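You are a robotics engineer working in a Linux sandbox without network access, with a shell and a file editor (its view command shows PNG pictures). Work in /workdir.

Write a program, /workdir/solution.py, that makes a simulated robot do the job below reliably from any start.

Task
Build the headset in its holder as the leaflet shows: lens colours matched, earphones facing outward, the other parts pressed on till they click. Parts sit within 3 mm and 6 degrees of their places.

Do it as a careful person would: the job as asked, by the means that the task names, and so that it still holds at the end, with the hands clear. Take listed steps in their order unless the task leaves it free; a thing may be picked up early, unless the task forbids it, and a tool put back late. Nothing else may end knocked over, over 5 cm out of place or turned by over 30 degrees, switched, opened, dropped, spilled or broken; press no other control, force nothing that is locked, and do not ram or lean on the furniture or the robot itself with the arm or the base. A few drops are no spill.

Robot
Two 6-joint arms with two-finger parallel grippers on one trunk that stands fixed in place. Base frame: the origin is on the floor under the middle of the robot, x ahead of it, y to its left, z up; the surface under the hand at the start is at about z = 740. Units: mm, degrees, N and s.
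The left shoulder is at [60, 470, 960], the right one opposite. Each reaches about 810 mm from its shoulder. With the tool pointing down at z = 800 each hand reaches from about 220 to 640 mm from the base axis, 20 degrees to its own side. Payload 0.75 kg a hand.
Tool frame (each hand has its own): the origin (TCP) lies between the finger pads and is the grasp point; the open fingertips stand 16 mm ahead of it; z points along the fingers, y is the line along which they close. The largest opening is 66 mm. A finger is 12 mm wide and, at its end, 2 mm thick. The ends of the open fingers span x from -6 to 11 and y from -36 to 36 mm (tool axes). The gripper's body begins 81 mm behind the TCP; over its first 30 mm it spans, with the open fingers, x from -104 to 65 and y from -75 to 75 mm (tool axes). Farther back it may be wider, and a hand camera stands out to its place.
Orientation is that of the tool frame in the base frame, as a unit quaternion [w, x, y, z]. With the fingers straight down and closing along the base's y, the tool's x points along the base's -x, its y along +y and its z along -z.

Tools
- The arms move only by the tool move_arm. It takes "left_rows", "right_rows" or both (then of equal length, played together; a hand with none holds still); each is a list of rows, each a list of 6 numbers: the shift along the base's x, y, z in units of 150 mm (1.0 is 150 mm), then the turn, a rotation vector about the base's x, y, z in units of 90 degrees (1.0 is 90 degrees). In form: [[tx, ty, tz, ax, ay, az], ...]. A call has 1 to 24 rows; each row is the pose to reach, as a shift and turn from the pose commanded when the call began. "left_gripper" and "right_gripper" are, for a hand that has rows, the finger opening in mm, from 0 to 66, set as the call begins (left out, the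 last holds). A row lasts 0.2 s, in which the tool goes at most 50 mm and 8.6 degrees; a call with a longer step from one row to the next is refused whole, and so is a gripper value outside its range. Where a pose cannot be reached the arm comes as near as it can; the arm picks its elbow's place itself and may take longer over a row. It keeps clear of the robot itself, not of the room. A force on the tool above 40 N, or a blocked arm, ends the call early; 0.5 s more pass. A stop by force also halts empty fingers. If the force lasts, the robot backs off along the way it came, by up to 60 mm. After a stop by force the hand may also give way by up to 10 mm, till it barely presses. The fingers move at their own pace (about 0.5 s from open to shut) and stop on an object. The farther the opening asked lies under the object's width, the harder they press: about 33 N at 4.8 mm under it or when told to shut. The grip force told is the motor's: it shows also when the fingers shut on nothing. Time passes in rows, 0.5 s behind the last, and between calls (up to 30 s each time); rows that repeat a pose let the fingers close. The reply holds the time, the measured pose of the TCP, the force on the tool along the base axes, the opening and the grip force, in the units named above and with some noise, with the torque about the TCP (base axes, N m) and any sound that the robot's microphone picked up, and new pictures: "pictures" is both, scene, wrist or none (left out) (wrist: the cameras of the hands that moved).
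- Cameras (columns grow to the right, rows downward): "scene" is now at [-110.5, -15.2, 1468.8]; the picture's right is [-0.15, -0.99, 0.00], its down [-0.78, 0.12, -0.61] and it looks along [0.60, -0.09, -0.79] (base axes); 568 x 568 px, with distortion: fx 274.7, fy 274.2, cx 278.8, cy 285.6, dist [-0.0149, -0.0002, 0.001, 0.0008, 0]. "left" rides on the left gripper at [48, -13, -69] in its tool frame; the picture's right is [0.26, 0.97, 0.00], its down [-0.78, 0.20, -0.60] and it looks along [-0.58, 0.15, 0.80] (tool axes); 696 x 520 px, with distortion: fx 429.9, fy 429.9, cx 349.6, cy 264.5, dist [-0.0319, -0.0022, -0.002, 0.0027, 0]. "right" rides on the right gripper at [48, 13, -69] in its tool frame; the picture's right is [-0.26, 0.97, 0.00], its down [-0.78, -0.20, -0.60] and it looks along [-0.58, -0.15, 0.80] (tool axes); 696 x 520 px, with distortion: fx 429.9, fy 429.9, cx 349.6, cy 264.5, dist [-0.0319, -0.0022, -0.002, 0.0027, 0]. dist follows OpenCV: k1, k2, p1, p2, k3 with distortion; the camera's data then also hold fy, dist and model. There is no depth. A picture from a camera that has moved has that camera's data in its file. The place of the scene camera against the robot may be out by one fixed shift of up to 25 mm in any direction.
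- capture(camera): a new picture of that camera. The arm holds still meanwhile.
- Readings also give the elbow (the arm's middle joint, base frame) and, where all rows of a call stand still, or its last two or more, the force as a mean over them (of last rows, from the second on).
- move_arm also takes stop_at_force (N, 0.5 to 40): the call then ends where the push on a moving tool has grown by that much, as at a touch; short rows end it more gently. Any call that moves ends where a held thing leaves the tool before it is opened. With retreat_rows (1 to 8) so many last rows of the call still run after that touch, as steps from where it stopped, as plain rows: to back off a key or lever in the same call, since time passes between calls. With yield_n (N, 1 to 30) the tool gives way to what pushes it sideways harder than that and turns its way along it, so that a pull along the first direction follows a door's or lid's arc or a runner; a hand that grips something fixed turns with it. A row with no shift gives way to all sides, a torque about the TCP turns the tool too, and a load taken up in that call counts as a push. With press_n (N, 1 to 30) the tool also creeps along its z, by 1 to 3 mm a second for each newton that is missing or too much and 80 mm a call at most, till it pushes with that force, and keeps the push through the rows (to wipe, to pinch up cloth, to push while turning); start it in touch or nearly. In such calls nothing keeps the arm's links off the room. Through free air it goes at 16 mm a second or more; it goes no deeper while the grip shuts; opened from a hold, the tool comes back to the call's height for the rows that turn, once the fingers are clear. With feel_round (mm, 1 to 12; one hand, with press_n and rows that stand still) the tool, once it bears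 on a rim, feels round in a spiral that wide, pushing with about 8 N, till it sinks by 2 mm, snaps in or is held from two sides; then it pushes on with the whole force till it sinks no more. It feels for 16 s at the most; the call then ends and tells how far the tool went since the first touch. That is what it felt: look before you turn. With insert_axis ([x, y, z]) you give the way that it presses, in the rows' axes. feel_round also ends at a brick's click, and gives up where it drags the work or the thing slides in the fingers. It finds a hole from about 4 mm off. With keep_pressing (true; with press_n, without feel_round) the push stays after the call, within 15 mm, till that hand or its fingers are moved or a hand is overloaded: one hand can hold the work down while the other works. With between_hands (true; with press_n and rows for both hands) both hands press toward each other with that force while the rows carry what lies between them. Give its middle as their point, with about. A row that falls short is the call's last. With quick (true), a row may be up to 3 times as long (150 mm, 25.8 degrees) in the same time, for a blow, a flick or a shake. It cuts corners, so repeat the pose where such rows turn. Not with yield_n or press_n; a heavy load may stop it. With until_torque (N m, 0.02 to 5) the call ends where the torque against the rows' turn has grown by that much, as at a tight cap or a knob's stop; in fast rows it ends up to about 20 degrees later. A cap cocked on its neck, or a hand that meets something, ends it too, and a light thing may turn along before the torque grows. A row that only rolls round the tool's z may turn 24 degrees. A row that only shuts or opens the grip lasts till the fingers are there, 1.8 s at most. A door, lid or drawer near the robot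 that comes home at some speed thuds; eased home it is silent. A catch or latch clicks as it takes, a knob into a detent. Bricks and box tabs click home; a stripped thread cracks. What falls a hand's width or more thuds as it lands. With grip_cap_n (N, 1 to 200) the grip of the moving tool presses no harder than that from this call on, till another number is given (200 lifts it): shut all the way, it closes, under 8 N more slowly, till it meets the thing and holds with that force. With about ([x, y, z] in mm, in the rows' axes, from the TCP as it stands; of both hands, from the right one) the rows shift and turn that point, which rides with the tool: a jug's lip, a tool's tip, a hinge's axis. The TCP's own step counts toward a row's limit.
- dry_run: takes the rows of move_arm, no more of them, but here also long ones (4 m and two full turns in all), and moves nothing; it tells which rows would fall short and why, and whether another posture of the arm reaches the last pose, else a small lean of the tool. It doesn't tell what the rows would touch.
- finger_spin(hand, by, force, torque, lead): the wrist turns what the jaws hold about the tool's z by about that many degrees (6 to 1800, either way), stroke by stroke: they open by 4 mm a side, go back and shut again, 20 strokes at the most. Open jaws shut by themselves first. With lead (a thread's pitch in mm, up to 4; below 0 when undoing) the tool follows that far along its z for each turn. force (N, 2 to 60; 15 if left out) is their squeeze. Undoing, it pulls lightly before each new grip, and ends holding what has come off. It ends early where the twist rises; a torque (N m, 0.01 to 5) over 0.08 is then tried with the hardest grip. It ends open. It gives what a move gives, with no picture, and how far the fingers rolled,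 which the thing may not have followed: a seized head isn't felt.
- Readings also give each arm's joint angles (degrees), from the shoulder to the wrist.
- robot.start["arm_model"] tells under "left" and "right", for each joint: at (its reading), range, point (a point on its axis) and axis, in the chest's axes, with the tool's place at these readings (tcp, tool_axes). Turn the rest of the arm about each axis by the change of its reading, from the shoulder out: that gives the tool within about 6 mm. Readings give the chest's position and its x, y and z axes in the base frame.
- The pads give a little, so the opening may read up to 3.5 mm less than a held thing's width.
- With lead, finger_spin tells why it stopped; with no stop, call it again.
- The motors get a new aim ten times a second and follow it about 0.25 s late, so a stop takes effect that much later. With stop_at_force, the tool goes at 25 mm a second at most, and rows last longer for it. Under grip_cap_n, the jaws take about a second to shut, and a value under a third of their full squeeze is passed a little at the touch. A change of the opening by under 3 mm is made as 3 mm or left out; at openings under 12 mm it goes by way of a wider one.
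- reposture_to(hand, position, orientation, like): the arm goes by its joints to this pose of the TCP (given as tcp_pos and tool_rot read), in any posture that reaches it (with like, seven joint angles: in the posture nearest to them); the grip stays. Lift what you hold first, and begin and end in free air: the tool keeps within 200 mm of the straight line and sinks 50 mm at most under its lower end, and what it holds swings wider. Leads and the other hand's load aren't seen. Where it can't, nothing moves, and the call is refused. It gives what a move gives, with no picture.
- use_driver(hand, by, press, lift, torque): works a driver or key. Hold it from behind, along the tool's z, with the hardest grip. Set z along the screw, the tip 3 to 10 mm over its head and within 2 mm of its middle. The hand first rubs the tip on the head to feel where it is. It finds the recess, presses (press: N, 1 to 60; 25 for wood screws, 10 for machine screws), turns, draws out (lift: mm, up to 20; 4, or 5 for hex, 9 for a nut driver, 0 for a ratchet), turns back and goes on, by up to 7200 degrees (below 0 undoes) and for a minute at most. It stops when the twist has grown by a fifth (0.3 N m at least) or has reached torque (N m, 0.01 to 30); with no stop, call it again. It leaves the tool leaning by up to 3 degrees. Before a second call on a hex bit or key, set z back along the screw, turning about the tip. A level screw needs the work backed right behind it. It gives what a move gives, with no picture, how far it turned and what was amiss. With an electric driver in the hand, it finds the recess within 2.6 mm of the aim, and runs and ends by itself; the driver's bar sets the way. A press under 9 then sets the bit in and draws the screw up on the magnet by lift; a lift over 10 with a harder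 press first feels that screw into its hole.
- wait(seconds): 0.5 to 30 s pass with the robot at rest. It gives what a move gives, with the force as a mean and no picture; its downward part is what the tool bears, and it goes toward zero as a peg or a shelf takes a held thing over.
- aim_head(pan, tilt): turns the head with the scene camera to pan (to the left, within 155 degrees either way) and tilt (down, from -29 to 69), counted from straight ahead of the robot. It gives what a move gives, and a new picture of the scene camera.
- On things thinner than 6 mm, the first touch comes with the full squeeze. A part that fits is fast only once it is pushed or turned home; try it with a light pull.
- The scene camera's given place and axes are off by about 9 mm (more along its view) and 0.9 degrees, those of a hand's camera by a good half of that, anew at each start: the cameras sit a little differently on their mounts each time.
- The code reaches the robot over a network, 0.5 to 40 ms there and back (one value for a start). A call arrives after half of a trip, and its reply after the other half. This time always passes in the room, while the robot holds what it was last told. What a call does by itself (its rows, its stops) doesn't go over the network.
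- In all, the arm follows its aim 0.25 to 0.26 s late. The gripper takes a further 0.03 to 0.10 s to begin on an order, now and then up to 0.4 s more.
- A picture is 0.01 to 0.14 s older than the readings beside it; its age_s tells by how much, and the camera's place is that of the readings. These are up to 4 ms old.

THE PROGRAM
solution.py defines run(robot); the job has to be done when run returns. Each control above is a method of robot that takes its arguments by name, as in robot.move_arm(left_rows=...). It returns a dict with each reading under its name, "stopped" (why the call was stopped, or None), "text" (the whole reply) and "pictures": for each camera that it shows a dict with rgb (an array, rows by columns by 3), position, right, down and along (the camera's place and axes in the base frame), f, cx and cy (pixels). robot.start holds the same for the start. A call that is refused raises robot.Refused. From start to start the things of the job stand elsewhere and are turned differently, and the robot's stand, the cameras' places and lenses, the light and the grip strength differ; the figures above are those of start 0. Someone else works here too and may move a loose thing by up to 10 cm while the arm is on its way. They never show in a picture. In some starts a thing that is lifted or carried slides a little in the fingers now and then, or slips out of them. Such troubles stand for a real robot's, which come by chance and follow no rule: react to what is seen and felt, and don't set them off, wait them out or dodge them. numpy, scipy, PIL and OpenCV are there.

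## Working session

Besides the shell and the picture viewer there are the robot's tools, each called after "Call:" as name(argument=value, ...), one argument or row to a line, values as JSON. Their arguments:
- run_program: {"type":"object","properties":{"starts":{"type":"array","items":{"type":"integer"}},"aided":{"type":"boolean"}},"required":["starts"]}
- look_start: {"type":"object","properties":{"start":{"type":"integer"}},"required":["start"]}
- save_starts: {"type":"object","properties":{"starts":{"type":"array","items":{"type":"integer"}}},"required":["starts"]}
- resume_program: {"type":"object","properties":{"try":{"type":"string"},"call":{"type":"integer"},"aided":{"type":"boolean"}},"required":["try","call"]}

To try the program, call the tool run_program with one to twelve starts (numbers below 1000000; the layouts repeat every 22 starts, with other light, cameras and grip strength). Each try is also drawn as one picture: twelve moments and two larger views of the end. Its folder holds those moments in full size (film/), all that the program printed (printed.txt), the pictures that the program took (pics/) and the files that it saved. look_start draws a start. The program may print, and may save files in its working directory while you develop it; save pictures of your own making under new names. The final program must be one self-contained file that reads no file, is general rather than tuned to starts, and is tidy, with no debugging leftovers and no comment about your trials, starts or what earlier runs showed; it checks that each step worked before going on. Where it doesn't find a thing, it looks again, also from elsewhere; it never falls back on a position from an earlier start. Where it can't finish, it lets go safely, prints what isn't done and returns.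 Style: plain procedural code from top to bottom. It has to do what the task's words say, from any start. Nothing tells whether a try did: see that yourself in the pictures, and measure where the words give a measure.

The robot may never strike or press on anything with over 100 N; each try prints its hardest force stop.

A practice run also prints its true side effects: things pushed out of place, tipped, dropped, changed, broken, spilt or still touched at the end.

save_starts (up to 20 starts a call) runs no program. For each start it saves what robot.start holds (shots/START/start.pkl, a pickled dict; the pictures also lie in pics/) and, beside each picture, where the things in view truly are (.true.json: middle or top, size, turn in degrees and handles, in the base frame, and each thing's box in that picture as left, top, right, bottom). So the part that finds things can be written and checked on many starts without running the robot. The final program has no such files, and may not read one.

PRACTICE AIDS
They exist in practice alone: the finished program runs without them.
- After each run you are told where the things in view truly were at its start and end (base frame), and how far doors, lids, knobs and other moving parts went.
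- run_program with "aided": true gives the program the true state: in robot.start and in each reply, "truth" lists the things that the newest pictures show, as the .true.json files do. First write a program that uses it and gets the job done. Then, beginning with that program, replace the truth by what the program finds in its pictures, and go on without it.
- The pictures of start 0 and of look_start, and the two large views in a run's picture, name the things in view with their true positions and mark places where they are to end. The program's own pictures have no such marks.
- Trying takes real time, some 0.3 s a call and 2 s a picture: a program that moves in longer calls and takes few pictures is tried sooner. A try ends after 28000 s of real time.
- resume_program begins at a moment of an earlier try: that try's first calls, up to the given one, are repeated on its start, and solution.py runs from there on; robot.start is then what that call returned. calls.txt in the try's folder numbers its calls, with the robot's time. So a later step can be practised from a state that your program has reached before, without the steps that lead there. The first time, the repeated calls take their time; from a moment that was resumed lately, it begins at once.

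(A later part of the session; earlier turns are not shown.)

```bash
cd /workdir; cat src/80survey.py src/81take.py src/90fit.py
```

```text
# ---------------------------------------------------------------- getting to know the place


def find_body(robot):
    """Finds the body, its holder, the strap arms in their stand and the leaflet in a picture from the head."""
    camera = "scene camera"
    for pan, tilt in ((0, 45), (-15, 38), (15, 52)):
        view = prepare(take_in(robot.aim_head(pan=pan, tilt=tilt))["pictures"]["scene"])
        believe(camera, None, view["told"], [15, 15, 15, 1, 1, 1])
        survey_picture(view, camera)
        score, T = max(identify(view, camera, "body", [np.eye(4)]), key=first, default=(0, None))
        if score > 0.4:
            lay("body", camera, T)
            believe("holder", "body", np.eye(4), [0.7, 0.7, 0.3, 0.2, 0.2, 0.4])
            for name, x in SLOTS.items():
                believe(name, "holder", pose([x, -178, 4]), [0.3, 0.3, 0.2, 1, 1.5, 1.5])
            observe(view, camera, ["body", "holder"])
            find_leaflet(view, camera)
            return
    raise Trouble("the headset's body isn't to be seen")


def calibrate(robot, hand):
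    """Learns how a hand's camera sits from pictures of the fingers, and the arm's errors from pictures of the body."""
    side, seen, used = 1 - 2 * HANDS.index(hand), 0, []
    for x, y in ((330, 150), (380, 250), (300, 60)):
        if seen < 3 and turn_to(robot, hand, [x, where("body")[1, 3] + side * y, TABLE], 330, 10):
            for width in (20, 44, 66):
                grip(robot, hand, width)
                seen += observe(snap(robot, hand), hand + " camera", [hand]).get(hand, 0) > 0.5
    for distance, slant in ((330, 30), (230, 20), (230, 50)):
        if turn_to(robot, hand, where("body")[:3, 3] + 40 * Z, distance, slant, used):
            spot_parts(look(robot, hand)[0], hand + " camera", PARTS)
            used.append(where(hand + " camera")[:3, 2])


def sweep(robot, hand, names, slant, any_way_up=False):
    """Looks over a hand's side of the table for the parts that are missing."""
    side = 1 - 2 * HANDS.index(hand)
    for x, y in ((340, 90), (340, 320), (600, 320), (620, 90)):
        if not set(names) <= set(known()) and turn_to(robot, hand, [x, where("body")[1, 3] - 60 + side * y, TABLE], 340, slant):
            spot_parts(look(robot, hand)[0], hand + " camera", names, any_way_up)


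def survey(robot):
    for hand in HANDS:
        raised = ARM[hand]["q"] - [0, 12, 0, 0, 0, 0]
        play(robot, hand, steps_along(hand, [commanded(hand), raised, PARKED]))
    find_body(robot)
    for hand in HANDS:
        calibrate(robot, hand)
        sweep(robot, hand, PARTS, 25)
        park(robot, hand)
    for name in PARTS:
        if name not in known():
            find_again(robot, name)
    BARE["planes"] = ConvexHull([where(name)[:2, 3] for name in known() if name != "leaflet"]).equations


def look_round(robot, name, place):
    """Looks at a place from several sides until a part has shown clearly from near by; tells whether it has."""
    for hand in sorted(HANDS, key=lambda hand: norm(place - SHOULDER[hand])):
        used = []
        park(robot, other(hand))
        for count, slant in enumerate((15, 40, 25, 35, 15)):
            near = count > 0 and name in known()
            place = middle(name, where(name)) if name in known() else place
            if count > 2 and not near or not turn_to(robot, hand, place, 200 if near else 280, slant, used[-2:]):
                continue
            used.append(where(hand + " camera")[:3, 2])
            loose = name in loose_parts()
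            if name in known():
                doubt(name, [3, 3, 0, 0, 0, 4 * (not alike_all_round(name, where(name)))] if loose else [1.5] * 3 + [2] * 3)
            view, fits = look(robot, hand)
            if near and fits.get(name, 0) > (0.5 if loose else FITS):
                return True
            if loose and fits.get(name, 1) < 0.5:
                forget(name)
            if name not in known():
                spot_parts(view, hand + " camera", [name], True)
    return False


def find_again(robot, name):
    """Looks for a part where it is believed to be, then round there, and then all over the table."""
    place = middle(name, where(name)) if name in known() else apply(where("body"), [120, 0, 10])
    if BELIEF["parent"].get(name) in HANDS:
        place[2] = TABLE
        forget(name)
    if look_round(robot, name, place):
        return
    for slant, hand in itertools.product((15, 45, 30), HANDS):
        forget(name)
        park(robot, other(hand))
        sweep(robot, hand, [name], slant, True)
        if name in known():
            place = middle(name, where(name))
            if look_round(robot, name, place):
                return
            MISTAKEN[name].append(place)
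    forget(name)
    raise Trouble(f"the {name} isn't to be seen")
# ---------------------------------------------------------------- taking and leaving parts

SLIP = np.array([0.6, 0.2, 0.6, 0.7, 2.0, 0.7])


def check_grip(robot, name, hand):
    """Looks how a held part sits in the fingers, allowing for a slip; tells how well it fits the picture."""
    if ARM[hand]["width"] < 2:
        raise Trouble(f"the {name} has slipped out of the fingers")
    if name == "face cushion":
        squash = np.diag([1, min(1, (ARM[hand]["width"] + 1) / 12), 1, 1])
        MODELS[name] = cushion_model(inv(BELIEF["pose"][name]) @ squash @ BELIEF["pose"][name])
    view, before, tried = snap(robot, hand), copy.deepcopy(BELIEF), []
    for slip in (0.5, 4):
        BELIEF.update(copy.deepcopy(before))
        doubt(name, slip * SLIP, PAD)
        tried.append((observe(view, hand + " camera", in_sight()).get(name, 0), copy.deepcopy(BELIEF)))
        if tried[0][0] > 0.55:
            break
    fit, belief = tried[-1] if tried[-1][0] > max(1.3 * tried[0][0], FITS) else tried[0]
    BELIEF.update(belief)
    return fit


def take(robot, name, hand, index):
    """Takes a part in one of its grasps and lifts it."""
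    grasp, width = PARTS[name]["grasps"][index], PARTS[name]["widths"][index]
    TRIED.append((name, hand, index))
    park(robot, other(hand))
    travel(robot, hand, nearest_reading(hand, backed_off(where(name) @ grasp, HOVER)), min(width + OPEN_TO_TAKE, 66))
    doubt(name, [1, 1, 0, 0, 0, 0])
    if look(robot, hand)[1].get(name, 0) < 0.35:
        raise Trouble(f"the {name} isn't where it was")
    glide(robot, hand, backed_off(where(name) @ grasp, 22))
    look(robot, hand)
    glide(robot, hand, backed_off(where(name) @ grasp, 7))
    settle(robot, hand, where(name) @ grasp, 1.0)
    grip(robot, hand, 0)
    if abs(ARM[hand]["width"] - width + 1.5) > 3.5:
        raise Trouble(f"the fingers missed the {name}")
    off = between(pose(PAD), relative(name, hand)[0] @ grasp @ pose(PAD)) * [1, 0, 1, 0, 1, 0]
    believe(name, hand, nudged(pose(PAD), off) @ inv(grasp @ pose(PAD)), [0] * 6)
    doubt(name, 1.5 * SLIP, PAD)
    glide(robot, hand, pose(40 * Z) @ where(hand), free=False)
    if check_grip(robot, name, hand) < 0.35:
        raise Trouble(f"the {name} doesn't sit right in the fingers")


def tool_for(name, parent, T, height=0.0):
    """The pose of the hand that holds a part, for the part to be some way above a pose in some frame."""
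    return where(parent) @ pose(height * Z) @ T @ inv(BELIEF["pose"][name])


def let_go(robot, name, hand, parent):
    """Opens the fingers and draws the hand back."""
    grip(robot, hand, min(ARM[hand]["width"] + OPEN_TO_LEAVE + 2, 66))
    attach(name, parent, [0.7, 0.7, 0.7, 1.5, 1.5, 1.5])
    MODELS[name] = PARTS[name]["model"]
    glide(robot, hand, backed_off(where(hand), HOVER), free=False)


def set_down(robot, name, hand, T):
    """Sets a held part on the table."""
    travel(robot, hand, nearest_reading(hand, tool_for(name, None, T, 35)))
    check_grip(robot, name, hand)
    settle(robot, hand, tool_for(name, None, T, 5), 1.5, 2)
    glide(robot, hand, tool_for(name, None, T, -1), 3, free=False)
    let_go(robot, name, hand, None)
    lay(name, hand + " camera", pose([*where(name)[:2, 3] - T[:2, 3], 0]) @ T)
    if look(robot, hand)[1].get(name, 0) < FITS:
        find_again(robot, name)


def get_rid_of(robot, name, hand):
    """Sets a held part on the bare table in a way that the grip allows: at rest if it can, else as it hangs."""
    solids, best = obstacles(name), (np.inf, None)
    for rest, risk in PARTS[name]["rests"] + [(standing(MODELS[name], where(name)), np.inf)]:
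        poses, crowded = free_poses(name, rest, solids)
        if len(poses):
            tools = poses @ inv(BELIEF["pose"][name])
            gaps = clearance(arm_points(hand, tools, hand_points(ARM[hand]["width"] + OPEN_TO_LEAVE)), solids, TABLE - 3)
            cost = min(risk, 10) + crowded + strain(hand, tools) + strain(hand, pose(35 * Z) @ tools) + np.where(gaps > 1.5, 1 - tools[:, 2, 2] ** 2, np.inf)
            best = min(best, (cost.min(), poses[cost.argmin()]), key=first)
    if best[1] is None:
        raise Trouble(f"there is no place to leave the {name}")
    set_down(robot, name, hand, best[1])
# ---------------------------------------------------------------- fitting a part
# The joints are too soft to aim a part into a socket with half a millimetre of play. So the part is leant, set on the rim
# beside its place, slid along until its low side is caught, and only then set straight and pressed home.

ASIDE = 2.5
GENTLE = {"arm": (4, 1.5), "earphone": (4, 2), "band": (5, 2), "dial": (5, 2)}
FIRMEST = 33.0


def leant(name, way):
    """The lean (rotation vector, degrees) with which a part is slid in some direction, and how much that raises it."""
    mouth = PARTS[name]["mouth"]
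    if PARTS[name]["round"]:
        slope, raised = way * np.clip(2.0 / mouth, -0.19, 0.19), 0.0
    else:
        slope = np.sign(way) * np.clip(1.3 / mouth, -0.11, 0.11) * [1, name != "head band"]
        raised = np.ptp(np.abs(slope * mouth))
    return np.degrees([-slope[1], slope[0], 0]), raised


def off_place(T, shift, lean):
    return nudged(T, np.r_[shift, lean])


def ways_to_slide(name, hand, T):
    """Level directions in which to slide a part into its place, the best first."""
    outward = (where("body") @ T)[:2, 3] - SHOULDER[hand][:2]
    outward /= norm(outward)
    if PARTS[name]["round"]:
        ways = np.array([apply(turn("z", a), [*outward, 0])[:2] for a in (0, 180, 40, -40, 140, -140)])
    else:
        ways = np.array([(1, 1), (1, -1), (-1, 1), (-1, -1)], float)
    tools = np.array([tool_for(name, "body", off_place(T, [*(-ASIDE * way), PARTS[name]["depth"]], leant(name, way)[0])) for way in ways])
    gaps = clearance(arm_points(hand, tools, hand_points(ARM[hand]["width"])), obstacles(name))
    along = ways @ outward / norm(ways)
    return ways[np.argsort(strain(hand, tools) + (np.maximum(4 - gaps, 0) / 2) ** 2 + 2 * (1 - np.abs(along)) - 0.2 * along)]


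def off_by(name, T):
    return between(T, relative(name, "body")[0])


def catch(robot, name, hand, T, way, aside):
    """Sets a held part on the rim of its place, slides it in and sets it straight."""
    depth, (lean, raised), (down, across) = PARTS[name]["depth"], leant(name, way), GENTLE.get(name.split()[-1], (6, 4))
    start = np.r_[-aside * way, depth + raised]
    glide(robot, hand, tool_for(name, "body", off_place(T, start + 7 * Z, lean)))
    look(robot, hand)
    settle(robot, hand, tool_for(name, "body", off_place(T, start + 3 * Z, lean)), 1.5, 2)
    sunk, loaded, slid, straight = (np.interp(range(1, 21), span, [0, 1]) for span in ((0, 3), (3, 6), (6, 13), (13, 20)))
    tools = [tool_for(name, "body", off_place(T, np.r_[way * (s * (aside + 1) - aside), start[2] + 3 - 3.5 * d - r * raised], lean * (1 - r)))
             for d, s, r in zip(sunk, slid, straight)]
    forces = [np.r_[across * s * way / norm(way), -down * n] for n, s in zip(loaded, slid)]
    for phase in (slice(0, 6), slice(6, 13), slice(13, 20)):
        bear(robot, hand, tools[phase], forces[phase], BELIEF["pose"][name][:3, 3])
    check_grip(robot, name, hand)


def sink(robot, hand, tool, point, drop, force, rock=0.0):
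    """Leads a hand down toward a pose, while a point that rides with it rocks a little and pushes on a part with some force.
    The arm learns from how far to the side it ends."""
    pivot, count = pose(apply(tool, point)), 6 + int(abs(drop) / 5)
    height = apply(where(hand), point)[2] - pivot[2, 3]
    tools = [off_place(pivot, (height - drop * t) * Z, rock * np.sin(np.pi * t) * np.r_[np.cos(7 * t), np.sin(7 * t), 0]) @ inv(pivot) @ tool
             for t in np.linspace(0, 1, count + 1)[1:]]
    bear(robot, hand, tools, -np.outer(np.interp(range(count), [-1, 3], [ARM[hand]["push"], force]), Z), point)
    aside = (apply(tool, PAD) - apply(where(hand), PAD)) * [1, 1, 0]
    aside *= np.clip(norm(aside) - 1, 0, 2) / (norm(aside) + 1e-6)
    ARM[hand]["bias"] += np.linalg.solve(joint_slopes(hand, ARM[hand]["q"]), np.r_[aside, 0, 0, 0])


def lower(robot, name, hand, T, drop, force):
    rock = min(1.0, 25 / np.abs(PARTS[name]["mouth"]).max())
    sink(robot, hand, tool_for(name, "body", T), BELIEF["pose"][name][:3, 3], drop, force, rock)


def ease_off(robot, hand, point):
    """Lets a push fade, without lifting or rocking what it bears on."""
    bear(robot, hand, [where(hand)] * 6, -np.outer(np.linspace(ARM[hand]["push"], 6, 7)[1:], Z), point)


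def press_held(robot, name, hand, T):
    """Presses a held part ever harder until it clicks, as long as it goes in at all."""
    for force in (12, 18, 24, 29, 34, 38, 42, 46, 50):
        if clicked(name) or norm(ARM[hand]["force"]) > FIRMEST or force > 15 and off_by(name, T)[2] > PARTS[name]["depth"] - 1:
            break
        lower(robot, name, hand, T, 1, force)
    ease_off(robot, hand, BELIEF["pose"][name][:3, 3])


def fingertip(tool):
    """The lowest point of the shut fingers' end, in the tool's frame."""
    return np.array([4.5, 0, 15.4]) + np.multiply.outer(np.clip(-tool[..., 2, 0] / 0.03, -5, 5), X)


def poking(hand, point):
    """The cost of the easiest tool pose in which a hand, leaning to its own side, has its fingertips on a point; and that pose."""
    tools = pose(point) @ VIEWS
    tools[:, :3, 3] -= np.einsum("nij,nj->ni", tools[:, :3, :3], fingertip(tools))
    cost = np.maximum(strain(hand, tools), strain(hand, pose(25 * Z) @ tools)) + (np.degrees(np.arccos(-tools[:, 2, 2])) / 40) ** 2
    cost += 6 * np.maximum(0.35 + np.sign(SHOULDER[hand][1]) * tools[:, 1, 2], 0)
    order = np.argsort(cost)[:300]
    points = arm_points(hand, pose(6 * Z) @ tools[order], hand_points(0))
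    gap = np.minimum(clearance(points, obstacles()), clearance(points + [0, 0, 0, 25], arm_solids(other(hand))))
    cost = cost[order] + np.where(gap > 2, np.maximum(5 - gap, 0), np.inf)
    return cost.min(), tools[order[cost.argmin()]]


def press_with_fingertips(robot, name):
    """Presses a part that sits in its place until there is a click: with one hand, or a wide one with both, one at either end."""
    clicks = HEARD["clicks"]
    points = sorted(apply(where(name), PARTS[name]["press"]), key=lambda point: -point[1])
    hands, tools = HANDS if len(points) > 1 else [min(HANDS, key=lambda hand: poking(hand, points[0])[0])], {}
    park(robot, other(hands[0]))
    for hand, point in zip(hands, points):
        cost, tool = poking(hand, point)
        if not np.isfinite(cost):
            continue
        tools[hand] = inv(where(name)) @ tool
        travel(robot, hand, nearest_reading(hand, pose(25 * Z) @ tool), 0)
        look(robot, hand)
        settle(robot, hand, pose(4 * Z) @ where(name) @ tools[hand], 1.5, 3)
        sink(robot, hand, where(name) @ tools[hand], fingertip(tool), 4, 5)
    for force, hand in itertools.product((10, 15, 20, 25, 30, 34, 38, 42, 46), tools):
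        if HEARD["clicks"] <= clicks and norm(ARM[hand]["force"]) < FIRMEST:
            sink(robot, hand, where(name) @ tools[hand], fingertip(where(hand)), 1, force)
    for hand in tools:
        ease_off(robot, hand, fingertip(where(hand)))
    for hand in tools:
        glide(robot, hand, pose(30 * Z) @ where(hand), free=False)


def look_from_beside(robot, name, hand):
    """Has the other hand's camera see from two sides how a held part hangs."""
    watcher, used = other(hand), [where(hand + " camera")[:3, 2]]
    doubt(name, 1.5 * SLIP, PAD)
    for _ in range(2):
        if turn_to(robot, watcher, where(name)[:3, 3], 240, 60, used):
            look(robot, watcher)
            used.append(where(watcher + " camera")[:3, 2])
    park(robot, watcher)


def insert(robot, name, hand, T):
    """Brings a held part into a place on the body or in the stand, with a light push."""
    depth = PARTS[name]["depth"]
    travel(robot, hand, nearest_reading(hand, tool_for(name, "body", T, depth + 25)))
    check_grip(robot, name, hand)
    for way, aside in zip(ways_to_slide(name, hand, T)[[0, 1, 0, 2]], (ASIDE, ASIDE + 0.5, ASIDE + 1.5, ASIDE + 1)):
        if not np.isfinite(strain(hand, tool_for(name, "body", T, depth))):
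            break
        if aside > ASIDE:
            look_from_beside(robot, name, hand)
        catch(robot, name, hand, T, way, aside)
        lower(robot, name, hand, T, max(off_by(name, T)[2] - depth + 2, 2), 7)
        if depth > 10 and off_by(name, T)[2] < depth - 2:
            lower(robot, name, hand, T, off_by(name, T)[2] - 3, 4)
        if T[2, 3] > 40 and len(PARTS[name]["press"]) == 1:
            press_held(robot, name, hand, T)
        else:
            lower(robot, name, hand, T, 2, 6)
        check_grip(robot, name, hand)
        if clicked(name) or off_by(name, T)[2] < 3.5:
            return
        glide(robot, hand, tool_for(name, "body", T, depth + 12), free=False)
        check_grip(robot, name, hand)
    raise Trouble(f"the {name} doesn't go in")


def fit(robot, name, hand, T):
    """Leaves a held part in its place."""
    insert(robot, name, hand, T)
    let_go(robot, name, hand, "body")
    believe(name, "body", T, [0.4, 0.4, 0.7, 0.7, 0.7, 0.7])
    if look(robot, hand)[1].get(name, 0) < FITS and not clicked(name):
        find_again(robot, name)


def put_back(robot, name, hand):
    """Puts a held strap arm back into its slot in the stand."""
    slot = pose([SLOTS[name], -178, 4])
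    insert(robot, name, hand, slot)
    let_go(robot, name, hand, "holder")
    believe(name, "holder", slot, [0.3, 0.3, 0.2, 1, 3, 1.5])
```

```bash
cd /workdir; cat src/91rake.py src/92run.py dbg.py; cat src/5find.py
```

```text
# ---------------------------------------------------------------- parts that no hand can get at


def hardship(name, T, solids):
    return min(room(hand, name, T, solids).min() for hand in HANDS)


def best_stroke(name):
    """The easiest way to push a part over the table with a strap arm until a hand can take it.
    Gives its cost, the strap arm, the hand, the grasp's index, the strap arm's first pose and the push."""
    T, later, cleared, best = where(name), obstacles_by_then(name), obstacles_by_then(name, *loose_parts()), (np.inf,)
    straps = [strap for strap in known() if "strap arm" in strap and BELIEF["parent"][strap] == "holder"]
    takes = {(strap, hand): 2 * room(hand, strap, where(strap), obstacles(strap)) for strap in straps for hand in HANDS}
    points, centre = placed(T, skin(MODELS[name], 0)), middle(name, T) * [1, 1, 0]
    for heading in (turn("z", angle) for angle in range(0, 360, 10)):
        way = heading[:3, 0]
        behind = centre + way * (((points[:, :3] - centre) @ way).min() - 11) + (TABLE + 4) * Z
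        for length in range(25, 150, 12):
            if clearance((points + np.r_[length * way, 0])[None], obstacles(name), 0) < 1 or not on_table(centre + length * way, 90):
                break
            there = hardship(name, pose(length * way) @ T, cleared) + length / 60
            if there < min(best[0], 8):
                there = min(there + 4, hardship(name, pose(length * way) @ T, later) + length / 60)
            for (strap, hand), tilt, twin in itertools.product(takes, (0, -15, 15), (0, 180)) if there < min(best[0], 12) else ():
                start, push = pose(behind) @ heading @ turn("y", tilt) @ turn("z", twin), (length + 8) * way
                ends, solids = np.array([start, pose(push) @ start]), obstacles(strap)
                if clearance(placed(ends, skin(STRAP, 0)), obstacles(strap, name), 0).min() > 4:
                    cost = there + takes[strap, hand] + sum(room(hand, strap, end, solids, 30, 0) for end in ends) + abs(tilt) / 30
                    best = min(best, (cost.min(), strap, hand, cost.argmin(), start, push), key=first)
    return best


def rake(robot, name):
    """Pushes a part to where a hand can take it, with a strap arm for a stick."""
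    cost, *stroke = best_stroke(name)
    if not np.isfinite(cost):
        raise Trouble(f"no hand can get at the {name}")
    strap, hand, index, start, push = stroke
    take(robot, strap, hand, index)
    travel(robot, hand, nearest_reading(hand, tool_for(strap, None, start, 35)))
    check_grip(robot, strap, hand)
    settle(robot, hand, tool_for(strap, None, start, 8), 2, 2)
    settle(robot, hand, tool_for(strap, None, start), 1.5, 2)
    for share in np.linspace(0, 1, 2 + int(norm(push) / 30))[1:]:
        glide(robot, hand, tool_for(strap, None, pose(share * push) @ start), 5)
    believe(name, None, pose(push * (1 - 8 / norm(push))) @ where(name), [5, 5, 0.2, 0.3, 0.3, 10])
    glide(robot, hand, tool_for(strap, None, pose(push * (1 - 6 / norm(push))) @ start, 40), free=False)
    put_back(robot, strap, hand)
    find_again(robot, name)


def make_room(robot, name):
    """Makes a part easier to take: sets aside a loose part that is in the way, or else rakes it out."""
    hard = hardship(name, where(name), obstacles(name))
    for near in sorted(loose_parts(), key=lambda near: norm(where(near)[:3, 3] - where(name)[:3, 3]))[1:5]:
        if hardship(name, where(name), obstacles(name, near)) < min(6, hard - 1) and set_aside(robot, near):
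            return
    rake(robot, name)


def set_aside(robot, name):
    """Moves a part to a free place from which it is easily built in; tells whether it could."""
    cost, hand, index, _, T = next_move(name, True)
    if np.isfinite(cost):
        take(robot, name, hand, index)
        set_down(robot, name, hand, T)
    return np.isfinite(cost)
# ---------------------------------------------------------------- the job


def free_hands(robot):
    """Brings both hands into free air with nothing in them."""
    for hand in HANDS:
        name = held_by(hand)
        grip(robot, hand, None)
        if clicked(name):
            let_go(robot, name, hand, "body")
        elif name and ARM[hand]["width"] > 2:
            glide(robot, hand, pose((PARTS[name]["depth"] + 15) * Z) @ where(hand), free=False)
            with contextlib.suppress(Trouble):
                if name in SLOTS:
                    put_back(robot, name, hand)
            if held_by(hand):
                get_rid_of(robot, name, hand)
        elif norm(ARM[hand]["q"] - PARKED) > 5:
            grip(robot, hand, min(ARM[hand]["width"] + 12, 66))
            glide(robot, hand, backed_off(where(hand), 45), free=False)
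            if name:
                MODELS[name] = PARTS[name]["model"]
                find_again(robot, name)


def keep_within_reach(robot, name):
    """Moves a part at the outset, if it would be too hard to get at when its turn comes."""
    later = hardship(name, where(name), obstacles_by_then(name))
    if later > hardship(name, where(name), obstacles(name)) + 3:
        set_aside(robot, name)
    elif not np.isfinite(later):
        make_room(robot, name)


def press_home(robot, name):
    """Presses a part that hasn't clicked yet and, if something has popped out, the parts before it too."""
    so_far = CLICKING[:CLICKING.index(name) + 1]
    for pressed in so_far[::-1] if HEARD["pops"] else [name]:
        if not clicked(name):
            press_with_fingertips(robot, pressed)
    if not clicked(name):
        raise Trouble(f"the {name} doesn't click")
    HEARD["pops"] = 0


def build_in(robot, name):
    """Brings a part from wherever it lies to its place, and presses it home."""
    for _ in range(6):
        if BELIEF["parent"][name] == "body":
            break
        cost, hand, index, parent, T = next_move(name)
        if not np.isfinite(cost):
            make_room(robot, name)
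            continue
        take(robot, name, hand, index)
        (fit if parent else set_down)(robot, name, hand, T)
        TRIED.clear()
    if BELIEF["parent"][name] != "body":
        raise Trouble(f"the {name} hasn't come to its place")
    if name in CLICKING:
        press_home(robot, name)


def persist(robot, step, name, tries):
    """Does a step with a part, and after a trouble finds the part anew and tries again; gives the last trouble if it fails."""
    trouble = None
    for _ in range(tries):
        try:
            if trouble:
                free_hands(robot)
            if name not in known() or trouble and not clicked(name):
                find_again(robot, name)
            step(robot, name)
            return None
        except (Trouble, robot.Refused) as error:
            trouble = error
    return trouble


def run(robot):
    begin_belief(robot.start)
    left_to_do = list(PARTS)
    try:
        survey(robot)
        for name in PARTS:
            persist(robot, keep_within_reach, name, 3)
        for name in PARTS:
            trouble = persist(robot, build_in, name, 6)
            if trouble:
                raise trouble
            left_to_do.remove(name)
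    except (Trouble, robot.Refused) as trouble:
        print(f"Not done: {', '.join(left_to_do)} ({trouble}).")
    try:
        if left_to_do:
            free_hands(robot)
        for hand in HANDS:
            park(robot, hand)
    except (Trouble, robot.Refused) as trouble:
        print(f"The hands aren't clear: {trouble}.")
# ---- development only
import pickle,time,os,traceback
np.set_printoptions(precision=2,suppress=True,linewidth=200)
LOG=[]; NOTE=[]
class Spy:
    def __init__(s,r): s.r=r; s.start=r.start; s.Refused=r.Refused; s.n=0; s.last=r.start; s.clock=r.start['clock']; s.keep('start',{},r.start)
    def keep(s,k,a,rep):
        LOG.append(('call',s.n,k,a,{x:(v if x!='pictures' else {c:{y:w for y,w in p.items() if y!='rgb'} for c,p in v.items()}) for x,v in rep.items()},{h:ARM[h].get('aim') for h in ARM}))
    def __getattr__(s,k):
        def f(**a):
            s.n+=1; rep=getattr(s.r,k)(**a); s.keep(k,a,rep); s.last=rep; s.clock=rep.get('clock',s.clock)
            if rep.get('heard') or rep.get('stopped'): note('  !',k,rep.get('heard',''),rep.get('stopped') or '')
            return rep
        return f
SPY=[None]
def note(*a):
    NOTE.append(f"[{SPY[0].n} {SPY[0].clock:.0f}] "+' '.join(str(x) for x in a))
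    if a[0]!='obs': open('notes.txt','w').write('\n'.join(NOTE)+'\n')
def small():
    B=copy.deepcopy(BELIEF); B['cov']=B['cov'].astype(np.float32); return B,copy.deepcopy(ARM)
_observe=observe
def observe(view,camera,names):
    st=small(); f=_observe(view,camera,names)
    LOG.append(('observe',SPY[0].n,camera,names,st,f)); note('obs',camera,{k[:14]:round(v,2) for k,v in f.items()}); return f
def finish():
    pickle.dump(LOG,open('log.pkl','wb')); open('notes.txt','w').write('\n'.join(NOTE)+'\n')
def wrap(fn):
    def run(robot):
        SPY[0]=Spy(robot)
        try: fn(SPY[0])
        except Exception: note(traceback.format_exc()); print(traceback.format_exc()[-600:])
        note('END',HEARD); finish()
    return run
def mark(tag): LOG.append(('mark',SPY[0].n,tag,small(),dict(BARE),copy.deepcopy((HEARD,{})))); note('MARK',tag)
def resume(robot):
    """load the mark whose call fits robot.start best"""
    import glob
    def sig(r):
        return np.r_[r['left_tcp_pos'],r['right_tcp_pos'],r['clock']*.02]
    best=None
    for run in open('/workdir/RUNS').read().split():
        L=pickle.load(open(f'/workdir/runs/{run}/log.pkl','rb')); last=None
        for e in L:
            if e[0]=='call' and 'left_tcp_pos' in e[4]: last=e[4]
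            if e[0]=='mark':
                d=norm(sig(last)-sig(robot.start))
                if best is None or d<=best[0]: best=(d,run,e)
    d,run,e=best; B,A=copy.deepcopy(e[3]); B['cov']=B['cov'].astype(float); BELIEF.update(B); ARM.update(A); BARE.update(e[4])
    HEARD.update(e[5][0] if isinstance(e[5][0],dict) else {'clicks':len(e[5][0])})
    note('resumed',run,e[1],e[2],round(d,2)); return e[2]
def trz(name):
    ts=[t for t in (SPY[0].last.get('truth') or []) if t['name'] in name]
    if name in BELIEF['parent'] and len(ts)>1: c=middle(name,where(name)); ts=[min(ts,key=lambda t:norm(c-t['centre']))]
    return ' '.join(f"<{t['centre'][0]:.0f},{t['centre'][1]:.0f},{t['centre'][2]:.0f} y{t['yaw']:.0f} t{t['tilt']} f{t['foot_top_z'][0]:.0f}>" for t in ts)
CUR={}
def state(n):
    if n not in BELIEF['parent']: return 'unknown '+trz(n)
    o=off_by(n,CUR['T']).round(1) if CUR.get('name')==n and 'T' in CUR and BELIEF['parent'][n] else middle(n,where(n)).round(0)
    return f"{o} {trz(n)} {trz('headset body')}"
def spy(fn,pre=None,post=None):
    def g(*a,**k):
        if pre: pre(*a,**k)
        r=fn(*a,**k)
        if post: post(r,*a,**k)
        return r
    return g
def _ins(robot,name,hand,T): CUR.update(name=name,T=T); note('INSERT',name,hand,'lean',int(np.degrees(np.arccos(-tool_for(name,'body',T)[2,2]))),reading_for(hand,tool_for(name,'body',T)).round())
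insert=spy(insert,_ins)
bear=spy(bear,None,lambda r,robot,hand,tools,forces,point:note('  bear',hand[0],round(-forces[-1][2]),np.round(ARM[hand]['force']),state(held_by(hand) or CUR['poke'])))
catch=spy(catch,lambda robot,name,hand,T,way,aside:note(' catch',way.round(1)))
look_from_beside=spy(look_from_beside,None,lambda r,robot,name,hand:note(' BESIDE',state(name)))
get_rid_of=spy(get_rid_of,lambda robot,name,hand:(CUR.clear(),note('GET RID',name)))
check_grip=spy(check_grip,None,lambda r,robot,name,hand:note(' grip',round(r,2),ARM[hand]['width'],state(name)))
let_go=spy(let_go,None,lambda r,robot,name,hand,parent:note(' let go',state(name)))
def _take(robot,name,hand,i): CUR.clear(); note('TAKE',name,hand,i,'lean',int(np.degrees(np.arccos(-(where(name)@PARTS[name]['grasps'][i])[2,2]))))
take=spy(take,_take)
press_with_fingertips=spy(press_with_fingertips,lambda robot,name:(CUR.update(poke=name),note('POKE',name)))
next_move=spy(next_move,None,lambda r,name,early=False:note('PLAN',name,round(float(r[0]),2),r[1],r[2],r[3],r[4][:3,3].round(0),'early'*early))
best_stroke=spy(best_stroke,None,lambda r,name:note('STROKE',name,r[:4],r[5:] ))
find_again=spy(find_again,lambda robot,name:(CUR.clear(),note('FIND',name,state(name))),lambda r,robot,name:note(' found',state(name),'tilt',int(np.degrees(np.arccos(min(1,where(name)[2,2]))))))
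put_back=spy(put_back,lambda robot,name,hand:note('PUT BACK',name))
build_in=spy(build_in,lambda robot,name:mark('build '+name) if not(BELIEF['parent'][name]=='body' and (clicked(name) or 'ear' in name)) else 0)
class Trouble(Exception):
    def __init__(s,m): super().__init__(m); note('TROUBLE',m)
_begin,_survey,_keep=begin_belief,survey,keep_within_reach
def begin_belief(start):
    if start['clock']<=1: _begin(start)
def survey(robot):
    if robot.start['clock']>1:
        CUR['resumed']=RES[0]=resume(robot)
    else:
        _survey(robot); note('missing',[n for n in PARTS if n not in known()]); mark('surveyed')
RES=['surveyed']
def keep_within_reach(robot,name):
    if RES[0]=='surveyed': _keep(robot,name)
run=wrap(run)
# ---------------------------------------------------------------- finding things on the table

REGION = (200.0, 860.0, -620.0, 520.0)
MISTAKEN = {name: [] for name in PARTS}


def colour_features(rgb):
    """How dark, light, blue and orange some colours are; all four are zero for the wood of the table."""
    total = rgb.sum(-1) + 20
    warm, red = (rgb[..., 0] - rgb[..., 2]) / total, (rgb[..., 0] - rgb[..., 1]) / total
    blue, orange = np.clip((-warm - 0.05) / 0.1, 0, 1), np.clip((red - 0.14) / 0.08, 0, 1)
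    plain = np.clip(np.maximum((0.12 - warm) / 0.06, (200 - total) / 60), 0, 1) * (1 - blue) * (1 - orange)
    shade = np.pi / 2 * np.clip(np.log(total / 130) / np.log(480 / 130), 0, 1)
    return np.stack([plain * np.cos(shade), plain * np.sin(shade), blue, orange], -1).astype(np.float32)


def survey_picture(view, camera):
    """Adds to a view its colour features, with the light taken out by the table's colour, and what is already explained."""
    rgb = cv2.GaussianBlur(view["rgb"], (0, 0), 0.6)
    total = rgb.sum(-1) + 20
    wood = rgb[((rgb[..., 0] - rgb[..., 2]) / total > 0.07) & ((rgb[..., 0] - rgb[..., 1]) / total < 0.11) & (total > 170)]
    view["features"] = colour_features(rgb * WOOD / (np.median(wood, axis=0) if len(wood) > 2000 else WOOD))
    _, scene, up = scene_of(camera)
    grid = np.stack(np.meshgrid(*(np.arange(0, n, 4.0) for n in view["size"])), -1)
    taken = (cast(view, scene[1:], up, grid.reshape(-1, 2))[1] >= 0).reshape(grid.shape[:2]).astype(np.uint8)
    view["free"] = 1.0 - cv2.dilate(cv2.resize(taken, tuple(view["size"]), interpolation=cv2.INTER_NEAREST), np.ones((7, 7))).astype(np.float32)
    view["features"] *= view["free"][..., None]
    view["small"] = {}


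def from_above(view, C, image, height, cell):
    """An image laid out on a level plane over the region of the work, and the places of its cells."""
    x, y = np.meshgrid(np.arange(*REGION[:2], cell), np.arange(*REGION[2:], cell), indexing="ij")
    places = np.stack([x, y, np.full(x.shape, height)], -1)
    pixels = project(view, apply(inv(C), places)).astype(np.float32)
    return cv2.remap(image, np.clip(pixels, -9, 9999), None, cv2.INTER_LINEAR), places


def likely_places(view, C, model, height):
    """The few places where the picture shows a patch of about the model's size and colour."""
    radius = np.sort(np.ptp(model["points"], axis=0))[1:].mean() / 2
    look = sum(colour_features(0.85 * s["colour"]) * np.sort(np.ptp(s["points"], axis=0))[1:].prod() for s in model["solids"])
    image, places = from_above(view, C, view["features"] @ (look / norm(look)).astype(np.float32), height, max(2.0, radius / 10))
    sigma = 0.7 * min(radius / 2, 10)
    patch = cv2.GaussianBlur(image, (0, 0), sigma) - 0.8 * cv2.GaussianBlur(image, (0, 0), 2 * sigma)
    peaks = (patch == cv2.dilate(patch, np.ones((9, 9)))) & (patch > 0.06)
    if "body" in known():
        corners = TABLE_TOP["points"] + where("body")[:3, 3]
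        peaks &= ((places > corners.min(0) + 8) & (places < corners.max(0) - 8))[..., :2].all(-1)
    return places[peaks][np.argsort(-patch[peaks])[:8]]


def overlap(view, C, model, T, reach):
    """Slides a model's silhouette about in the picture; gives its best likeness (0 to 1) and its pose there."""
    in_camera = inv(C) @ T
    corners = project(view, apply(in_camera, model["points"]))
    stride = max(1, int(np.ptp(corners, axis=0).max() / 30))
    low, high = (corners.min(0) / stride).astype(int) - 4, (corners.max(0) / stride).astype(int) + 5
    if (high < 0).any() or (low * stride > view["size"]).any() or stride > 30:
        return 0.0, T
    grid = (np.stack(np.meshgrid(np.arange(low[0], high[0]), np.arange(low[1], high[1])), -1) + 0.5) * stride - 0.5
    _, owner, colour = cast(view, [(model, in_camera)], C[2, :3], grid.reshape(-1, 2))
    drawn = cv2.GaussianBlur(colour_features(colour).reshape(*grid.shape[:2], 4), (0, 0), 0.6)
    window = cv2.dilate((owner >= 0).reshape(grid.shape[:2]).astype(np.float32), np.ones((7, 7)))
    if stride not in view["small"]:
        small = cv2.blur(view["features"], (stride, stride))[stride // 2::stride, stride // 2::stride]
        view["small"][stride] = np.pad(small, ((80, 80), (80, 80), (0, 0)))
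    n = int(np.clip(reach * view["f"][0] / in_camera[2, 3] / stride, 2, 30))
    field = view["small"][stride][low[1] - n + 80:high[1] + n + 80, low[0] - n + 80:high[0] + n + 80]
    score = 2 * cv2.matchTemplate(field, drawn, cv2.TM_CCORR) / (cv2.matchTemplate((field ** 2).sum(2), window, cv2.TM_CCORR) + (drawn ** 2).sum() + 1)
    y, x = np.unravel_index(score.argmax(), score.shape)
    centre = apply(T, model["points"]).mean(0)
    ray = C[:3, :3] @ rays(view, project(view, apply(inv(C), centre)) + np.array([x - n, y - n]) * stride)
    return float(score[y, x]), pose(C[:3, 3] + ray * (centre[2] - C[2, 3]) / ray[2] - centre) @ T


def guesses(view, C, name, ways_up, place):
    """The few likeliest poses of a thing that lies on the table about some place, each with its likeness to the picture."""
    model, found = MODELS[name], []
    for rest in ways_up:
        centre, size = middle(name, rest), np.ptp(apply(rest, model["points"]), axis=0).max()
        tried = [overlap(view, C, model, pose([*place[:2], TABLE]) @ turn("z", yaw) @ pose(-centre * [1, 1, 0]) @ rest, 0.45 * size)
                 for yaw in ([0] if alike_all_round(name, rest) else range(0, 360, 15))]
        for k, (score, T) in enumerate(tried):
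            if score > 0.3 and score >= max(tried[k - 1][0], tried[(k + 1) % len(tried)][0]):
                found.append(max((overlap(view, C, model, nudged(T, np.r_[0, 0, 0, 0, 0, yaw]), 0.15 * size)
                                  for yaw in ([0] if alike_all_round(name, rest) else (-5, 0, 5))), key=first))
    return sorted(found, key=first, reverse=True)[:3 + len(ways_up)]


def alike_all_round(name, T):
    return name in PARTS and PARTS[name]["round"] and abs(T[2, 2]) > 0.95


def rests(name):
    return [rest for rest, _ in PARTS[name]["rests"]]


def middle(name, T):
    points = MODELS[name]["points"]
    return apply(T, (points.min(0) + points.max(0)) / 2)


def lay(name, camera, T):
    """Believes that a thing lies on the table, about where a camera shows it; close by another thing, it may lean on that."""
    leaning = name in SMALL and clearance(placed(T, MODELS[name]["points"] @ np.eye(3, 4)), obstacles(name), 0) < 3
    believe(name, camera, inv(where(camera)) @ T, [0] * 6)
    attach(name, None, [4, 4, 0, 0, 0, 0 if alike_all_round(name, T) else 5])
    doubt(name, [0, 0, 4, 9, 9, 0])
    constrain(name, None, T, [1e3, 1e3, 1.5, 9, 9, 1e3] if leaning else [1e3, 1e3, 0.2, 0.3, 0.3, 1e3])


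def colour_shows(view, camera, name):
    """Whether the picture has blue or orange where a lens part should have it."""
    T = relative(name, camera)[0]
    corners = project(view, apply(T, MODELS[name]["points"]))
    pixels = np.stack(np.meshgrid(*np.linspace(corners.min(0), corners.max(0), 50).T), -1).reshape(-1, 2)
    colour = cast(view, [(MODELS[name], T)], where(camera)[2, :3], pixels)[2]
    drawn = colour_features(colour)[:, 2:] * (colour.max(1, keepdims=True) > 60)
    return (drawn * sample(view["features"], pixels[None])[0, :, 2:]).sum() > 0.25 * drawn.sum() + 15


def identify(view, camera, name, ways_up):
    """Tries guesses at a thing's pose against the picture's edges; gives the best score and pose for each likely place."""
    C, before, found = where(camera), copy.deepcopy(BELIEF), []
    places = likely_places(view, C, MODELS[name], TABLE + middle(name, ways_up[0])[2])
    by_place = sorted(filter(None, (guesses(view, C, name, ways_up, place) for place in places)), key=lambda some: -some[0][0])
    for some in by_place[:4]:
        best = (0.0, some[0][1])
        for T in (T for score, T in some if score > max(0.4, some[0][0] - 0.1, by_place[0][0][0] - 0.25)):
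            lay(name, camera, T)
            fit = fit_picture(view, camera, [name]).get(name, 0.0)
            if fit > FITS and ("lens" not in name or colour_shows(view, camera, name)):
                best = max(best, (overlap(view, where(camera), MODELS[name], where(name), 0)[0] * np.sqrt(fit), where(name)), key=first)
            BELIEF.update(copy.deepcopy(before))
        found.append(best)
    return found


def spot_parts(view, camera, names, any_way_up=False):
    """Adds to the belief those of the named parts that a picture shows clearly enough.
    Small ones have to show more clearly, and so has any part at a place where it was wrongly seen before."""
    survey_picture(view, camera)
    found = [(score, T, name) for name in names if name not in known()
             for score, T in identify(view, camera, name, rests(name)[:None if any_way_up else 1])]
    taken = []
    for score, T, name in sorted(found, key=first, reverse=True):
        enough = (0.68 - 0.08 * any_way_up if name in SMALL else 0.42) + 0.05 * sum(norm(middle(name, T) - place) < 20 for place in MISTAKEN[name])
        if score > enough and name not in known() and all(norm(middle(name, T) - place) > 25 for place in taken):
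            lay(name, camera, T)
            fit_picture(view, camera, [name])
            taken.append(middle(name, T))


def find_leaflet(view, camera):
    """The leaflet leans somewhere behind the body: a light sheet with bare table before and beside its foot."""
    along, up = np.linspace(-200, 200, 15), np.array([8, 25, 45, 70])
    inside = [(0, y, 8) for y in along] + [(0, y, z) for y in (-203, 203) for z in up]
    outside = [(0, y, -10) for y in along] + [(0, y, z) for y in (-220, 220) for z in up]
    marks = apply(LEAFLET_LEAN, inside + outside)
    light = np.where(view["free"] > 0, view["features"][..., 1], 0.5).astype(np.float32)
    feet = np.stack(np.meshgrid(np.arange(70, 380, 5), np.arange(-260, 260, 8), [0]), -1).reshape(-1, 1, 3)
    best = (0.0, None)
    for yaw in range(-30, 31, 2):
        seen = sample(light, project(view, apply(relative("body", camera)[0], feet + apply(turn("z", yaw), marks))))
        score = seen[:, :len(inside)].mean(1) - seen[:, len(inside):].mean(1)
        best = max(best, (score.max(), pose(feet[score.argmax(), 0]) @ turn("z", yaw)), key=first)
    if best[0] > 0.25:
        believe("leaflet", "body", best[1], [0] * 6)
```

```bash
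cd /workdir; cat t_aim.py; ls runs | tail -60; cat t_risk.py t_twin.py; cat summ.py
```

```text
import pickle,sys
from lib import *
np.set_printoptions(precision=1,suppress=True,linewidth=220)
S=np.array([150,150,150,90,90,90])
for run in sys.argv[1:]:
    L=pickle.load(open(f'runs/{run}/log.pkl','rb')); res={h:[] for h in HANDS}; lastq={}
    def flush(h,tag):
        if res[h]: r=np.array(res[h]); print(run,h,tag,len(r),'mean',r.mean(0),'sd',r.std(0))
        res[h].clear()
    for e in L:
        if e[0]!='call' or 'left_tcp_pos' not in e[4]: continue
        r=e[4]
        for h in HANDS:
            q=told_angles(r,h); rows=e[3].get(h+'_rows')
            if rows is not None:
                if r['stopped'] or 'short by' in r['text']:
                    flush(h,'before %d'%e[1]); print('   stop',(r['stopped'] or 'short')[:60],'sag nudge',between(told_pose(r,h),read_pose(h,q-sag(h,q))),'planned aim',between(told_pose(r,h),nudged(e[5][h],np.array(rows[-1])*S)))
                elif len(rows)>6 and norm(q-lastq[h])>25:
                    aim=nudged(e[5][h],np.array(rows[-1])*S); prev=nudged(e[5][h],np.array(rows[-3])*S)
                    head=angles_for(h,pose(-SHOULDER[h])@aim)-angles_for(h,pose(-SHOULDER[h])@prev)
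                    est=read_pose(h,q-sag(h,q)+FRICTION*np.clip(head/0.12,-1,1)); d=between(aim,est); d[3:]=aim[:3,:3].T@d[3:]
                    res[h].append(d)
            lastq[h]=q
    for h in HANDS: flush(h,'end')
002_start1
004_start0
005_start0
006_start5
007_start5
007_start7
007_start8
008_start0
008_start1
008_start18
008_start2
008_start3
008_start8
009_start0
009_start2
010_start0
010_start21
010_start5
011_start0
012_start0
013_start0
014_start0
014_start2
014_start21
014_start5
015_start0
016_start0
017_start0
018_start1
018_start2
018_start4
018_start6
019_start14
019_start15
019_start18
019_start19
019_start3
019_start5
019_start8
019_start9
020_start44
020_start51
020_start52
020_start54
020_start55
020_start56
020_start57
020_start60
020_start61
020_start63
020_start64
020_start65
from dv import *
import sys
rng=np.random.default_rng(0)
for s in map(int,sys.argv[1:]):
    world(s); B=where('body')[:3,3]; out=[]
    for n in ['left earphone','right earphone','head band','strap dial']:
        if n not in known(): continue
        T=where(n); sol=obstacles_by_then(n); bad=tot=0; pts=MODELS[n]['points'][::3]@np.eye(3,4)
        for k in range(14):
            a=k*2.4; r=40+60*((k*0.618)%1); M=pose([r*np.cos(a),r*np.sin(a),0])@T
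            if clearance(placed(M,pts),sol,0)<3 or M[0,3]<B[0]-235: continue
            tot+=1; bad+=not np.isfinite(hardship(n,M,sol))
        h=hardship(n,T,sol)
        if bad or h>4: out.append(f"{n.split()[-1]}{(middle(n,T)-B)[:2].round().astype(int)} now {hardship(n,T,obstacles(n)):.1f} later {h:.1f} bad {bad}/{tot}")
    print(s,B[:2].astype(int),' | '.join(out),flush=True)
from dv import *
import sys,re
for run in sys.argv[1:]:
    L,view=load_run(run); N=open(f'runs/{run}/notes.txt').read()
    for m in re.finditer(r'\[(\d+) \d+\] TAKE (nose guard|\w+ earphone|face cushion)',N):
        name=m[2]; e=[e for e in L if e[0]=='observe' and e[1]>int(m[1])][0]
        if e[5].get(name,0)<0.3: continue
        restore(e[4]); v=view(e[1],e[2]); f=observe(v,e[2],e[3]); T=where(name); b=copy.deepcopy(BELIEF); out=[]
        forget(name); survey_picture(v,e[2]); c=pose(middle(name,T))
        for yaw in (0,180,90,270):
            BELIEF.update(copy.deepcopy(b)); lay(name,e[2],c@turn('z',yaw)@inv(c)@T)
            ft=fit_picture(v,e[2],[name]).get(name,0); out.append((ft,overlap(v,where(e[2]),MODELS[name],where(name),0)[0]))
        o=np.array(out); s=o[:,1]*np.sqrt(o[:,0])
        print(run[2:].replace('_start',':'),e[1],name[:9],'up' if T[2,2]>.9 else 'side',round(f[name],2),'fit',o[:,0],'score',s,'<<<' if o[1:,0].max()>o[0,0]-0.05 else '',flush=True)
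import sys,re,glob
for f in sorted(glob.glob(f'runs/{sys.argv[1]}*/notes.txt')):
    print('==',f.split('/')[1]); out=[]; 
    for l in open(f):
        m=re.match(r'\[(\d+) (\d+)\] (.*)',l)
        if not m: print(l.rstrip()[:160]); continue
        n,t,s=m.groups(); s=s.strip()
        if s.startswith('obs'): continue
        if s.startswith('MARK'): out.append('\n['+n+'] '+s[5:].replace('build ','')+':')
        elif s.startswith('PLAN'): w=s.split(); k=[i for i,x in enumerate(w) if x in('left','right')][-1]; out.append(f"P{w[k-1]}{w[k][0]}{'' if w[k+2]=='body' else '>table'}{'(early '+' '.join(w[1:k-1])+')' if 'early' in s else ''}")
        elif s.startswith('TAKE'): out.append('T'+s.split()[-1])
        elif s.startswith('INSERT'): out.append('I'+s.split('lean')[1].split()[0])
        elif s.startswith('catch'): out.append('c')
        elif s.startswith('grip'): out.append('g'+s.split()[1][1:])
        elif s.startswith('bear'): out.append(s.split()[2]) if int(s.split()[2])>9 else 0
        elif s.startswith('!'): out.append('!'+s.split(None,2)[2][:70])
        elif s.startswith('let go'): pass
        else: out.append(f'{{{n} {s[:110]}}}')
    print(' '.join(out))
```

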